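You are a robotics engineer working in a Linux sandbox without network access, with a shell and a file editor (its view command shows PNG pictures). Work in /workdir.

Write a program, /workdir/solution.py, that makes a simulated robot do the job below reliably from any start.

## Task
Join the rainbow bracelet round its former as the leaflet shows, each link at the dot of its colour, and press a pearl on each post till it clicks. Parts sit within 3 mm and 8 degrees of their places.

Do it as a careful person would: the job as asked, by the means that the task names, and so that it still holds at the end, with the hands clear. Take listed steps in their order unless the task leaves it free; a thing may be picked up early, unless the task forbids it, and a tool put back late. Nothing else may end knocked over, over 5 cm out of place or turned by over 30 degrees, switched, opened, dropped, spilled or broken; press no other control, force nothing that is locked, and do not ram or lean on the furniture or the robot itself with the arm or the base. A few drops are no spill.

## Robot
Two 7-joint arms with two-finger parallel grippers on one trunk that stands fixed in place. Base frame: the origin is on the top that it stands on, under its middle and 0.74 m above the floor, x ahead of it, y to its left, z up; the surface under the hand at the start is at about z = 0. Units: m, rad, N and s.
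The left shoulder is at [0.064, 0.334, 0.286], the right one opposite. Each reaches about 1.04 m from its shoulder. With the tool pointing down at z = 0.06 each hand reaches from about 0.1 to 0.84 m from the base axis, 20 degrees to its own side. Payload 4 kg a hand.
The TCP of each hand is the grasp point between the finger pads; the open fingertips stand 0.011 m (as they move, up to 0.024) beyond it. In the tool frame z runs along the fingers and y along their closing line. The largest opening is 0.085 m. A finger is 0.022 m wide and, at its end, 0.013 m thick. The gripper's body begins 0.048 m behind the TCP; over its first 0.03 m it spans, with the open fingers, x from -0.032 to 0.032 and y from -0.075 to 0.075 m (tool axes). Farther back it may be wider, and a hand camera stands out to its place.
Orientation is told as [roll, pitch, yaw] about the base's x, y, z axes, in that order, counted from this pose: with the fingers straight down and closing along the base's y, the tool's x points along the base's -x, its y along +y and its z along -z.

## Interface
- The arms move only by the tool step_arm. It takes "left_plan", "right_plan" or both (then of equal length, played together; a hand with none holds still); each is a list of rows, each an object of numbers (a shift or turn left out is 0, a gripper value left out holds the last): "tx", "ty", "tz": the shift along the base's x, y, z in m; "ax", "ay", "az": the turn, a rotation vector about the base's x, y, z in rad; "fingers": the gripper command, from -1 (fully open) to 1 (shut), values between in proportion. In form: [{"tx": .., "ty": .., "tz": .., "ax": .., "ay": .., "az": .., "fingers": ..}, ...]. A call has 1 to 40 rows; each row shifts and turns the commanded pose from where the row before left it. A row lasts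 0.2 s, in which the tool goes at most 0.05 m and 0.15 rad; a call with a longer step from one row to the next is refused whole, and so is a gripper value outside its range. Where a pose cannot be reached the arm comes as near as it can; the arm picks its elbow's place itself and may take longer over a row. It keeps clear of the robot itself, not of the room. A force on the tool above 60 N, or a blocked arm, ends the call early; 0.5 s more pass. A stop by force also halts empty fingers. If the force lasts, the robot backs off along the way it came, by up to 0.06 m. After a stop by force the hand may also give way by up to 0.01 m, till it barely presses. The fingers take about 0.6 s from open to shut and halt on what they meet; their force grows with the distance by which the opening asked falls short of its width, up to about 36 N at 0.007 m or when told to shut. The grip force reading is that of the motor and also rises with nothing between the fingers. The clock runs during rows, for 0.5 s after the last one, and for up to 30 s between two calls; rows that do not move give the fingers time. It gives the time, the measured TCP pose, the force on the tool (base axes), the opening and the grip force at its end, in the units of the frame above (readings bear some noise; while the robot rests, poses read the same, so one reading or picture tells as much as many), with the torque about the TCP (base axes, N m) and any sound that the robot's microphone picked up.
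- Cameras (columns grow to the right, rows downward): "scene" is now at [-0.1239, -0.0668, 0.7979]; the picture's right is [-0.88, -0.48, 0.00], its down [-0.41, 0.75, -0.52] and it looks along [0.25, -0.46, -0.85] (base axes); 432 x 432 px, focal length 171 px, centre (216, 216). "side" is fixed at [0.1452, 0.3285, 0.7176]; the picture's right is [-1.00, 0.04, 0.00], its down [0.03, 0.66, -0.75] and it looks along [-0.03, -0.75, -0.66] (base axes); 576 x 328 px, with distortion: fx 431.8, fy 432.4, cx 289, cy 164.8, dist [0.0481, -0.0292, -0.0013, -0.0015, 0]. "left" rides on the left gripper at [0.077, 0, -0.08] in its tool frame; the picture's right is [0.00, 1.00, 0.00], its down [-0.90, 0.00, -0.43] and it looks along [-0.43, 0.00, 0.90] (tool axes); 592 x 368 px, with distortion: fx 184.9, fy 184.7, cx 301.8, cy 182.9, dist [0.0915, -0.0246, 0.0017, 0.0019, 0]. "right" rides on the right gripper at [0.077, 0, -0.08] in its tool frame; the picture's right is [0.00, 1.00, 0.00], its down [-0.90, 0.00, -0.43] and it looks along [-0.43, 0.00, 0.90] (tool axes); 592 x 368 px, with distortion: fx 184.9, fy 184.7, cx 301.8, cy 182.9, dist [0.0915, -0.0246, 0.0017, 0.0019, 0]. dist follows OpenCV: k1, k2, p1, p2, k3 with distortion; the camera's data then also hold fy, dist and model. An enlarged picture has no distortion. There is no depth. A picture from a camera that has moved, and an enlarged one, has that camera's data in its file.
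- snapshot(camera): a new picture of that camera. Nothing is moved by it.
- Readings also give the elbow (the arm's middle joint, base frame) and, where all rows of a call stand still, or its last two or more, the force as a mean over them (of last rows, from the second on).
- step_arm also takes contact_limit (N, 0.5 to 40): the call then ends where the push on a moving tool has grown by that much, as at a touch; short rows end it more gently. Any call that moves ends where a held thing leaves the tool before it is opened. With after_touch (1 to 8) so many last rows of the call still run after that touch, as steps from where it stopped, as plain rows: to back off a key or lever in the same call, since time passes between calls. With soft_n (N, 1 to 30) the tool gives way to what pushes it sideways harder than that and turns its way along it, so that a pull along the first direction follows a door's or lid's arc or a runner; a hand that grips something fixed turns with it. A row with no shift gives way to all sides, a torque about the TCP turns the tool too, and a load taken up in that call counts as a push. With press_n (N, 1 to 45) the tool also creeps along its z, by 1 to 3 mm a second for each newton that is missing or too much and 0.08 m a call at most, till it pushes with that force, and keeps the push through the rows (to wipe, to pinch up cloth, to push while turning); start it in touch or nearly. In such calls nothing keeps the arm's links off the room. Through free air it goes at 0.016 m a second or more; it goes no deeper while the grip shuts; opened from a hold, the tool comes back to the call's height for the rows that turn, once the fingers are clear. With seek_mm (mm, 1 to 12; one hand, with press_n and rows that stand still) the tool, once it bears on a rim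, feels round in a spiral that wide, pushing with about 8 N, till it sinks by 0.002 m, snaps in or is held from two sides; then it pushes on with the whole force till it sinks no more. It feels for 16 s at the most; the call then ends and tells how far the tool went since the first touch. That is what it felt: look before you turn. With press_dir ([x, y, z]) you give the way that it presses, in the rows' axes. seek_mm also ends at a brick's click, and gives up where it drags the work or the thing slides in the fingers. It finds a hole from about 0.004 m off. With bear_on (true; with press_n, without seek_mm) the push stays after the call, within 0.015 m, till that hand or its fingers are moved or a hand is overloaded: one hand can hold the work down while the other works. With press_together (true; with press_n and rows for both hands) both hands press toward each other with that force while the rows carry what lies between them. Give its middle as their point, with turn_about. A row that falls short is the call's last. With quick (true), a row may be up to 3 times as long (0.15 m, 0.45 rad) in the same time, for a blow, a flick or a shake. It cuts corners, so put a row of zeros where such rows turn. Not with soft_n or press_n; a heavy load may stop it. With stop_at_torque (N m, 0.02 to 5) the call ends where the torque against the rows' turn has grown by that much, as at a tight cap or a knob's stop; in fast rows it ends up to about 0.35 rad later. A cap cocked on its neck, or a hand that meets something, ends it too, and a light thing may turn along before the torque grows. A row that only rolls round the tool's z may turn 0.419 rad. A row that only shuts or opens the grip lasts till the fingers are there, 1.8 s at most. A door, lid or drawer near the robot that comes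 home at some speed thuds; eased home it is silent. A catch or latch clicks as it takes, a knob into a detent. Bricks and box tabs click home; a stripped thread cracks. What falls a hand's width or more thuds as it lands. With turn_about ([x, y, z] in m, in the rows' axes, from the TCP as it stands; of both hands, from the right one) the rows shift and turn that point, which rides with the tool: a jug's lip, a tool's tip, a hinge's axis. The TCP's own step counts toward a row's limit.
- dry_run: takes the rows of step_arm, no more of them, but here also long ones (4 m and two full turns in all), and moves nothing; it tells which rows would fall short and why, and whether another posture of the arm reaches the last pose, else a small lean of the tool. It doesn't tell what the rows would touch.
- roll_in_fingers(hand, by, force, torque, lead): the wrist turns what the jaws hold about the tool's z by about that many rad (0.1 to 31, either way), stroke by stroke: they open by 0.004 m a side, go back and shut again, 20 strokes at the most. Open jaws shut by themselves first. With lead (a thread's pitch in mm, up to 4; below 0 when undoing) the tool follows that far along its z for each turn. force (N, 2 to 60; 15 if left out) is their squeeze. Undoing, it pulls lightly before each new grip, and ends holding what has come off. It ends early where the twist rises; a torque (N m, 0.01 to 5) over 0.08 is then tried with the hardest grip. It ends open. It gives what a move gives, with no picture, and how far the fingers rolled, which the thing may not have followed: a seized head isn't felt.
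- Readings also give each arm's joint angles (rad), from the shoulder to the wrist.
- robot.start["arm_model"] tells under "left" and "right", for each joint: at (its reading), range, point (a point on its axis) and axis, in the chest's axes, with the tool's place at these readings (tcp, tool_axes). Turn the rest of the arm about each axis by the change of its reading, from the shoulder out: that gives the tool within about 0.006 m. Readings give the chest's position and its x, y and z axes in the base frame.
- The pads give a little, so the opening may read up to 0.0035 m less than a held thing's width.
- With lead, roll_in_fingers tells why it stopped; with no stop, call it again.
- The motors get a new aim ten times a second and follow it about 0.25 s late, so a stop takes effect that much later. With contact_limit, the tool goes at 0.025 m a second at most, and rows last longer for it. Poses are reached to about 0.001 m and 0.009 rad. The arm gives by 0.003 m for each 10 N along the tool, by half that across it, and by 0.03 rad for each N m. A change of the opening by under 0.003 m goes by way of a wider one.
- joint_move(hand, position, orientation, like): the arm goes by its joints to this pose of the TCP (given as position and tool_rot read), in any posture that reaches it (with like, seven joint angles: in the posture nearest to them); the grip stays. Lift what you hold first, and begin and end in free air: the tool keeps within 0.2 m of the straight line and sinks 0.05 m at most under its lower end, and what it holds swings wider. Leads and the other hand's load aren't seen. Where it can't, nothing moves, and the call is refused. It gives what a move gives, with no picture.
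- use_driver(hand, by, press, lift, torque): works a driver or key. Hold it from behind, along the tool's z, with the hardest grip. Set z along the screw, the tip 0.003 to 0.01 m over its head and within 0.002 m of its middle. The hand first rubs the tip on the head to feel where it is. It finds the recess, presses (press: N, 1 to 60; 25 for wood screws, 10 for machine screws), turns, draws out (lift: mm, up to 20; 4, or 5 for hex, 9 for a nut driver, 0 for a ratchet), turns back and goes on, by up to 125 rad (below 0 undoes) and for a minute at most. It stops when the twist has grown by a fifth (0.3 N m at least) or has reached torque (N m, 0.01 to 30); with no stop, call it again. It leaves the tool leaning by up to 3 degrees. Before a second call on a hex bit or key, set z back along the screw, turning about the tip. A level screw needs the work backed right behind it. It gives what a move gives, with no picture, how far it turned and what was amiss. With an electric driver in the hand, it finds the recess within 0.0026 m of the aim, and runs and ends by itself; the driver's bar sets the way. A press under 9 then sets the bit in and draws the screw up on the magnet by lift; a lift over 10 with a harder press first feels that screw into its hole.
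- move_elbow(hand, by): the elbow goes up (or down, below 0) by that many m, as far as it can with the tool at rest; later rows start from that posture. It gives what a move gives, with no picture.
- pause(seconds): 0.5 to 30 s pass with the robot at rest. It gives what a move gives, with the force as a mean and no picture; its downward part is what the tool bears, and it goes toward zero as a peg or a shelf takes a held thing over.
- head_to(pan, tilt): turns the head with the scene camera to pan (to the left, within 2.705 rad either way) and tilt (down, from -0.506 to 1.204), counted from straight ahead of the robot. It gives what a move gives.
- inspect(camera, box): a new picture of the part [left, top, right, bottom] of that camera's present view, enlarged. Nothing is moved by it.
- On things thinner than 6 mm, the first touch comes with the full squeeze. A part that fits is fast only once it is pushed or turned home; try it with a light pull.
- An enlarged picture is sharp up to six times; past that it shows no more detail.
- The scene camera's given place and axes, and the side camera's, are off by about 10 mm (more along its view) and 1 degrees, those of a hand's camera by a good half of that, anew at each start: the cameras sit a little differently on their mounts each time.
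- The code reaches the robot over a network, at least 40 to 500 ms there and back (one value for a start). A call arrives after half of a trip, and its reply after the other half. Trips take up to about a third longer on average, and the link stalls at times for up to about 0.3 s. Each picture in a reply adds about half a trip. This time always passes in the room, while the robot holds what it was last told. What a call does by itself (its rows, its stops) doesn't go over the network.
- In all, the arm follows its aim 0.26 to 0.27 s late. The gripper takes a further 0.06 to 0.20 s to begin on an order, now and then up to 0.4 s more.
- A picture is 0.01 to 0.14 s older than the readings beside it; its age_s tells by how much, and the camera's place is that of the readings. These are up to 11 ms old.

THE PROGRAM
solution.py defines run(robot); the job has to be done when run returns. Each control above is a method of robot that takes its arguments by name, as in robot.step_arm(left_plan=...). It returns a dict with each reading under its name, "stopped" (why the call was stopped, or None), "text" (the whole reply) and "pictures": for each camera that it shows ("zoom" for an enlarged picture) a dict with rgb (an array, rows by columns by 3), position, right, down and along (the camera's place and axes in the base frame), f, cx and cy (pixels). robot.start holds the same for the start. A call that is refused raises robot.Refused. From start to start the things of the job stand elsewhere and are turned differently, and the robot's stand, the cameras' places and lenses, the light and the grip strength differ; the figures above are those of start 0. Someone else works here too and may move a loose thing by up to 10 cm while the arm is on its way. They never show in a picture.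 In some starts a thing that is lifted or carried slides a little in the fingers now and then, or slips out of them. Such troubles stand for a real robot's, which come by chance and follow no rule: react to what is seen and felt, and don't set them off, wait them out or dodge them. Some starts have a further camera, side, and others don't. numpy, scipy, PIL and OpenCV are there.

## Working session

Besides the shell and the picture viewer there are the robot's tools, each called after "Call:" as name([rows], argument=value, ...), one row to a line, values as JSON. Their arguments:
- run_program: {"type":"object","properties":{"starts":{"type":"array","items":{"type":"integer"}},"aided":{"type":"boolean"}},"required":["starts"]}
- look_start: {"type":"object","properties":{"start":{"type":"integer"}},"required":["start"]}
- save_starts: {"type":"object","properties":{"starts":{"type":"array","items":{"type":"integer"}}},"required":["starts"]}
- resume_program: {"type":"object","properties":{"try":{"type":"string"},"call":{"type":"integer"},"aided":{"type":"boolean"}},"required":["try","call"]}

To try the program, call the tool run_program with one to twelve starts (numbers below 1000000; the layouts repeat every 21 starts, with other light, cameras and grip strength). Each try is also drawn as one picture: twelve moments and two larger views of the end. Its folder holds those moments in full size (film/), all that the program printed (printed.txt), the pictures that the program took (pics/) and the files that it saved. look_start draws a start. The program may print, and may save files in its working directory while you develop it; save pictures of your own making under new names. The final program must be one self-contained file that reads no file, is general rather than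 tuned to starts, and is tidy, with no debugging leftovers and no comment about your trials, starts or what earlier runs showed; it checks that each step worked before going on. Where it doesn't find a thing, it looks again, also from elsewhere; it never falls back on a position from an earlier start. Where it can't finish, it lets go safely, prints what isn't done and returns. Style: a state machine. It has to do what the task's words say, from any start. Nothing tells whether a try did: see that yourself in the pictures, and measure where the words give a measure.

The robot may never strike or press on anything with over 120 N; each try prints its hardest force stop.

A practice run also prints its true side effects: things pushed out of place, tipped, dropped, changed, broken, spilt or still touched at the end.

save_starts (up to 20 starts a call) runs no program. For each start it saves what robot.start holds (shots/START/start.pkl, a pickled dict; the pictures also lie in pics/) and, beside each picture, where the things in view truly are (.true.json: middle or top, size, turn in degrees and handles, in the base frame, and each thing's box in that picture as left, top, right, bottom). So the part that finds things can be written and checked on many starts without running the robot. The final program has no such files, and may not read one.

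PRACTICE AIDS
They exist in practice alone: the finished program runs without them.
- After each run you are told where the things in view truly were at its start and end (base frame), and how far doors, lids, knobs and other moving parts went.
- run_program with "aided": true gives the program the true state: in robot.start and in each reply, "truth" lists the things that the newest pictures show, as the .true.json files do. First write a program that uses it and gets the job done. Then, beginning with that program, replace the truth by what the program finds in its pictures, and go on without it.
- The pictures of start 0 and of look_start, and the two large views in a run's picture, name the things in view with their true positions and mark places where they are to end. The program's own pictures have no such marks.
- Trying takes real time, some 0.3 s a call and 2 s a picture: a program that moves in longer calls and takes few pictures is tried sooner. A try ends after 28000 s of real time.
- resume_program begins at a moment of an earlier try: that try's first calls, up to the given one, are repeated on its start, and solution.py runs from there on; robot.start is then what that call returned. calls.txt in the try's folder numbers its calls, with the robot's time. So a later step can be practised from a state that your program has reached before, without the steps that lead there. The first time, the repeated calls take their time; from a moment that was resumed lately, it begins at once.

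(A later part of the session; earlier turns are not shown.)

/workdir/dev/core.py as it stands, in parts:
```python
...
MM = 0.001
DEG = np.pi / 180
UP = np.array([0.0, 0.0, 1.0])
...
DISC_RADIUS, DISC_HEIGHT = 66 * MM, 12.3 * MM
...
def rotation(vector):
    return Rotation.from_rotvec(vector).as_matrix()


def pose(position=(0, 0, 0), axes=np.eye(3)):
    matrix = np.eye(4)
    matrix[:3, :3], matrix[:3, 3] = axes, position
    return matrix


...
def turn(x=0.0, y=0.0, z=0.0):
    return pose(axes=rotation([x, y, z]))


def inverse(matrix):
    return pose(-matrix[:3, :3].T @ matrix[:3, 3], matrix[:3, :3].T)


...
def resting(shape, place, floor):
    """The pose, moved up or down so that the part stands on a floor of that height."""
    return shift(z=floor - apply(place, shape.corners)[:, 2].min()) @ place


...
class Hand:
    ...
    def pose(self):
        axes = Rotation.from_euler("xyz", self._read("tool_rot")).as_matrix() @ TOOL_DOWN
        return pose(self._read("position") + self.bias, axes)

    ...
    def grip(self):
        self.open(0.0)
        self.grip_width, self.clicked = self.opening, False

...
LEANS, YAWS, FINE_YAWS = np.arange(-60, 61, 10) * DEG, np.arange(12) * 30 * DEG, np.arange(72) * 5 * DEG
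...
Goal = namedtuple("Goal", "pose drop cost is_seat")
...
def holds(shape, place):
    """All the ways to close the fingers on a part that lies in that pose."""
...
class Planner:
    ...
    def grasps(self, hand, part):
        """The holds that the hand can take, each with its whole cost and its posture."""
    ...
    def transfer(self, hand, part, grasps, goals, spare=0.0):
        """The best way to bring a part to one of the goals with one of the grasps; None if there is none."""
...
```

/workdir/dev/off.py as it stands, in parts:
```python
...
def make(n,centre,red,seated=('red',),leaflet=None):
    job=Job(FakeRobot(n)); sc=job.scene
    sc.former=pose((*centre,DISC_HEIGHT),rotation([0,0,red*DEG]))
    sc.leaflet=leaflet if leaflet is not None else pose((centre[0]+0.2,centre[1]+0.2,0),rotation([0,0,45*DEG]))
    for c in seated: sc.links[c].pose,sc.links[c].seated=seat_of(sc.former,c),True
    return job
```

Call:
run_program(starts=[47,48,49,51], aided=true)

```text
start 47: the program ran to its end; ended at 1599 s after 648 calls; force stops 0; side effects: none; picture: runs/030_start47/film.png
truly, at the start (base frame, m): bracelet link middle [0.159, -0.392, 0.011], turned 13.0 degrees; bracelet link middle [0.015, -0.136, 0.015], turned 51.0 degrees; bracelet link middle [0.02, -0.219, 0.011], turned -134.0 degrees; bracelet link middle [0.334, -0.333, 0.015], turned 73.0 degrees; bracelet link middle [0.306, -0.415, 0.011], turned 87.0 degrees; pearl cap middle [0.204, -0.115, 0.011], turned -39.0 degrees; pearl cap middle [0.243, -0.147, 0.011], turned -39.0 degrees; pearl cap middle [0.282, -0.178, 0.011], turned -39.0 degrees; pearl cap middle [0.321, -0.21, 0.011], turned -39.0 degrees; pearl cap middle [0.359, -0.241, 0.011], turned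 -39.0 degrees; pearl cap middle [0.398, -0.273, 0.011], turned -39.0 degrees; rainbow bracelet leaflet middle [0.324, 0.041, 0.133], turned -41.0 degrees; felt pearl pad middle [0.301, -0.194, 0.003], turned -39.0 degrees; starter link middle [0.179, -0.245, 0.027], turned 45.0 degrees
truly, at the end (base frame, m): bracelet link middle [0.247, -0.329, 0.008], turned -90.0 degrees; bracelet link middle [0.165, -0.301, 0.027], turned -74.0 degrees; bracelet link middle [0.02, -0.219, 0.011], turned -134.0 degrees; bracelet link middle [0.123, -0.26, 0.027], turned 165.0 degrees; bracelet link middle [0.306, -0.415, 0.011], turned 87.0 degrees; pearl cap middle [0.204, -0.115, 0.011], turned -39.0 degrees; pearl cap middle [0.243, -0.147, 0.011], turned -39.0 degrees; pearl cap middle [0.282, -0.178, 0.011], turned -39.0 degrees; pearl cap middle [0.321, -0.21, 0.011], turned -39.0 degrees; pearl cap middle [0.359, -0.241, 0.011], turned -39.0 degrees; pearl cap middle [0.398, -0.273, 0.011], turned -39.0 degrees; starter link middle [0.179, -0.245, 0.027], turned 45.0 degrees; felt pearl pad middle [0.301, -0.194, 0.003], turned -39.0 degrees; rainbow bracelet leaflet middle [0.324, 0.041, 0.133], turned -41.0 degrees
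dropping yellow [ 216. -297.   73.]
carry: forced drop
dropping orange [ 167. -338.   68.]
carry: forced drop
/workdir/dev/devtrace.py:34: UserWarning: Gimbal lock detected. Setting third angle to zero since it is not possible to uniquely determine all angles.
  t=time.process_time(); r=f(*a,**k); after(r,time.process_time()-t,*a,**k); return r
Not done: orange link, green link, purple link, pearl 4, pearl 5, pearl 6, pearl 3, pearl 1, pearl 2

start 48: the program ran to its end; ended at 1146 s after 525 calls; force stops 0; side effects: none; picture: runs/030_start48/film.png
truly, at the start (base frame, m): bracelet link middle [0.314, -0.389, 0.011], turned 18.0 degrees; bracelet link middle [0.103, -0.157, 0.015], turned 50.0 degrees; bracelet link middle [0.039, -0.215, 0.011], turned -91.0 degrees; bracelet link middle [0.264, -0.3, 0.015], turned 33.0 degrees; bracelet link middle [0.221, -0.368, 0.011], turned 85.0 degrees; pearl cap middle [0.157, -0.083, 0.011], turned -50.0 degrees; pearl cap middle [0.189, -0.121, 0.011], turned -50.0 degrees; pearl cap middle [0.221, -0.16, 0.011], turned -50.0 degrees; pearl cap middle [0.254, -0.198, 0.011], turned -50.0 degrees; pearl cap middle [0.286, -0.236, 0.011], turned -50.0 degrees; pearl cap middle [0.318, -0.274, 0.011], turned -50.0 degrees; rainbow bracelet leaflet middle [0.319, 0.021, 0.133], turned -54.0 degrees; felt pearl pad middle [0.237, -0.179, 0.003], turned -50.0 degrees; starter link middle [0.179, -0.245, 0.027], turned 45.0 degrees
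truly, at the end (base frame, m): bracelet link middle [0.188, -0.278, 0.023], turned -14.0 degrees; bracelet link middle [0.164, -0.301, 0.027], turned -75.0 degrees; bracelet link middle [0.132, -0.293, 0.023], turned -135.0 degrees; bracelet link middle [0.123, -0.26, 0.027], turned 166.0 degrees; bracelet link middle [0.147, -0.236, 0.023], turned 105.0 degrees; pearl cap middle [0.19, -0.259, 0.039], turned -36.0 degrees; pearl cap middle [0.165, -0.234, 0.039], turned -65.0 degrees; pearl cap middle [0.13, -0.243, 0.039], turned -37.0 degrees; pearl cap middle [0.121, -0.278, 0.039], turned -123.0 degrees; pearl cap middle [0.146, -0.304, 0.039], turned -156.0 degrees; pearl cap middle [0.181, -0.294, 0.039], turned -96.0 degrees; starter link middle [0.179, -0.245, 0.027], turned 45.0 degrees; felt pearl pad middle [0.237, -0.179, 0.003], turned -50.0 degrees; rainbow bracelet leaflet middle [0.319, 0.021, 0.133], turned -54.0 degrees
dropping orange [ 228. -326.   68.]
carry: forced drop
/workdir/dev/devtrace.py:34: UserWarning: Gimbal lock detected. Setting third angle to zero since it is not possible to uniquely determine all angles.
  t=time.process_time(); r=f(*a,**k); after(r,time.process_time()-t,*a,**k); return r
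The bracelet is finished.

start 49: the program ran to its end; ended at 2541 s after 1229 calls; force stops 0; side effects: none; picture: runs/030_start49/film.png
truly, at the start (base frame, m): bracelet link middle [0.185, -0.427, 0.011], turned 55.0 degrees; bracelet link middle [0.085, -0.111, 0.015], turned 73.0 degrees; bracelet link middle [0.032, -0.195, 0.011], turned -141.0 degrees; bracelet link middle [0.252, -0.339, 0.015], turned 79.0 degrees; bracelet link middle [0.315, -0.373, 0.011], turned 65.0 degrees; pearl cap middle [0.25, -0.179, 0.011], turned -46.0 degrees; pearl cap middle [0.285, -0.215, 0.011], turned -46.0 degrees; pearl cap middle [0.32, -0.251, 0.011], turned -46.0 degrees; pearl cap middle [0.354, -0.287, 0.011], turned -46.0 degrees; pearl cap middle [0.389, -0.323, 0.011], turned -46.0 degrees; rainbow bracelet leaflet middle [0.38, -0.023, 0.133], turned -44.0 degrees; masking tape roll middle [0.757, -0.233, 0.012], turned -45.0 degrees; felt pearl pad middle [0.302, -0.233, 0.003], turned -46.0 degrees; sealed paste pot middle [0.813, -0.318, 0.042], turned -45.0 degrees
truly, at the end (base frame, m): bracelet link middle [0.188, -0.278, 0.023], turned -14.0 degrees; bracelet link middle [0.165, -0.301, 0.027], turned -75.0 degrees; bracelet link middle [0.132, -0.293, 0.023], turned -136.0 degrees; bracelet link middle [0.123, -0.26, 0.027], turned 165.0 degrees; bracelet link middle [0.147, -0.236, 0.023], turned 105.0 degrees; pearl cap middle [0.163, -0.277, 0.024], turned -35.0 degrees; pearl cap middle [0.121, -0.278, 0.039], turned -2.0 degrees; pearl cap middle [0.165, -0.234, 0.039], turned -3.0 degrees; pearl cap middle [0.147, -0.304, 0.039], turned -149.0 degrees; pearl cap middle [0.13, -0.243, 0.039], turned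 -61.0 degrees; pearl cap middle [0.181, -0.294, 0.039], turned -70.0 degrees; starter link middle [0.179, -0.245, 0.027], turned 45.0 degrees; felt pearl pad middle [0.302, -0.233, 0.003], turned -46.0 degrees; rainbow bracelet leaflet middle [0.38, -0.023, 0.133], turned -44.0 degrees
dropping yellow [ 104. -129.   60.]
carry: forced drop
dropping purple [ 228. -326.   71.]
carry: forced drop
dropping pearl [ 231. -254.   64.]
carry: forced drop
dropping pearl [ 162. -275.   64.]
carry: forced drop
dropping pearl [ 362. -321.   61.]
carry: forced drop
dropping pearl [ 152. -223.   65.]
carry: forced drop
Not done: pearl 2

start 51: the program ran to its end; ended at 1133 s after 504 calls; force stops 0; side effects: none; picture: runs/030_start51/film.png
truly, at the start (base frame, m): bracelet link middle [0.186, -0.393, 0.011], turned 22.0 degrees; bracelet link middle [0.054, -0.179, 0.015], turned 35.0 degrees; bracelet link middle [0.005, -0.203, 0.011], turned -92.0 degrees; bracelet link middle [0.265, -0.343, 0.015], turned 59.0 degrees; bracelet link middle [0.395, -0.444, 0.011], turned 49.0 degrees; pearl cap middle [0.157, -0.111, 0.011], turned -45.0 degrees; pearl cap middle [0.192, -0.147, 0.011], turned -45.0 degrees; pearl cap middle [0.227, -0.182, 0.011], turned -45.0 degrees; pearl cap middle [0.262, -0.218, 0.011], turned -45.0 degrees; pearl cap middle [0.297, -0.253, 0.011], turned -45.0 degrees; pearl cap middle [0.332, -0.289, 0.011], turned -45.0 degrees; rainbow bracelet leaflet middle [0.443, -0.106, 0.133], turned -55.0 degrees; felt pearl pad middle [0.244, -0.2, 0.003], turned -45.0 degrees
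truly, at the end (base frame, m): bracelet link middle [0.225, -0.368, 0.008], turned 0.0 degrees; bracelet link middle [0.164, -0.301, 0.027], turned -75.0 degrees; bracelet link middle [0.005, -0.203, 0.011], turned -92.0 degrees; bracelet link middle [0.123, -0.26, 0.027], turned 165.0 degrees; bracelet link middle [0.395, -0.444, 0.011], turned 49.0 degrees; pearl cap middle [0.157, -0.111, 0.011], turned -45.0 degrees; pearl cap middle [0.192, -0.147, 0.011], turned -45.0 degrees; pearl cap middle [0.227, -0.182, 0.011], turned -45.0 degrees; pearl cap middle [0.262, -0.218, 0.011], turned -45.0 degrees; pearl cap middle [0.297, -0.253, 0.011], turned -45.0 degrees; pearl cap middle [0.332, -0.289, 0.011], turned -45.0 degrees; starter link middle [0.179, -0.245, 0.027], turned 45.0 degrees; felt pearl pad middle [0.244, -0.2, 0.003], turned -45.0 degrees; rainbow bracelet leaflet middle [0.443, -0.106, 0.133], turned -55.0 degrees
dropping orange [ 199. -383.   62.]
carry: forced drop
/workdir/dev/devtrace.py:34: UserWarning: Gimbal lock detected. Setting third angle to zero since it is not possible to uniquely determine all angles.
  t=time.process_time(); r=f(*a,**k); after(r,time.process_time()-t,*a,**k); return r
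Not done: orange link, green link, purple link, pearl 5, pearl 4, pearl 6, pearl 3, pearl 1, pearl 2
```

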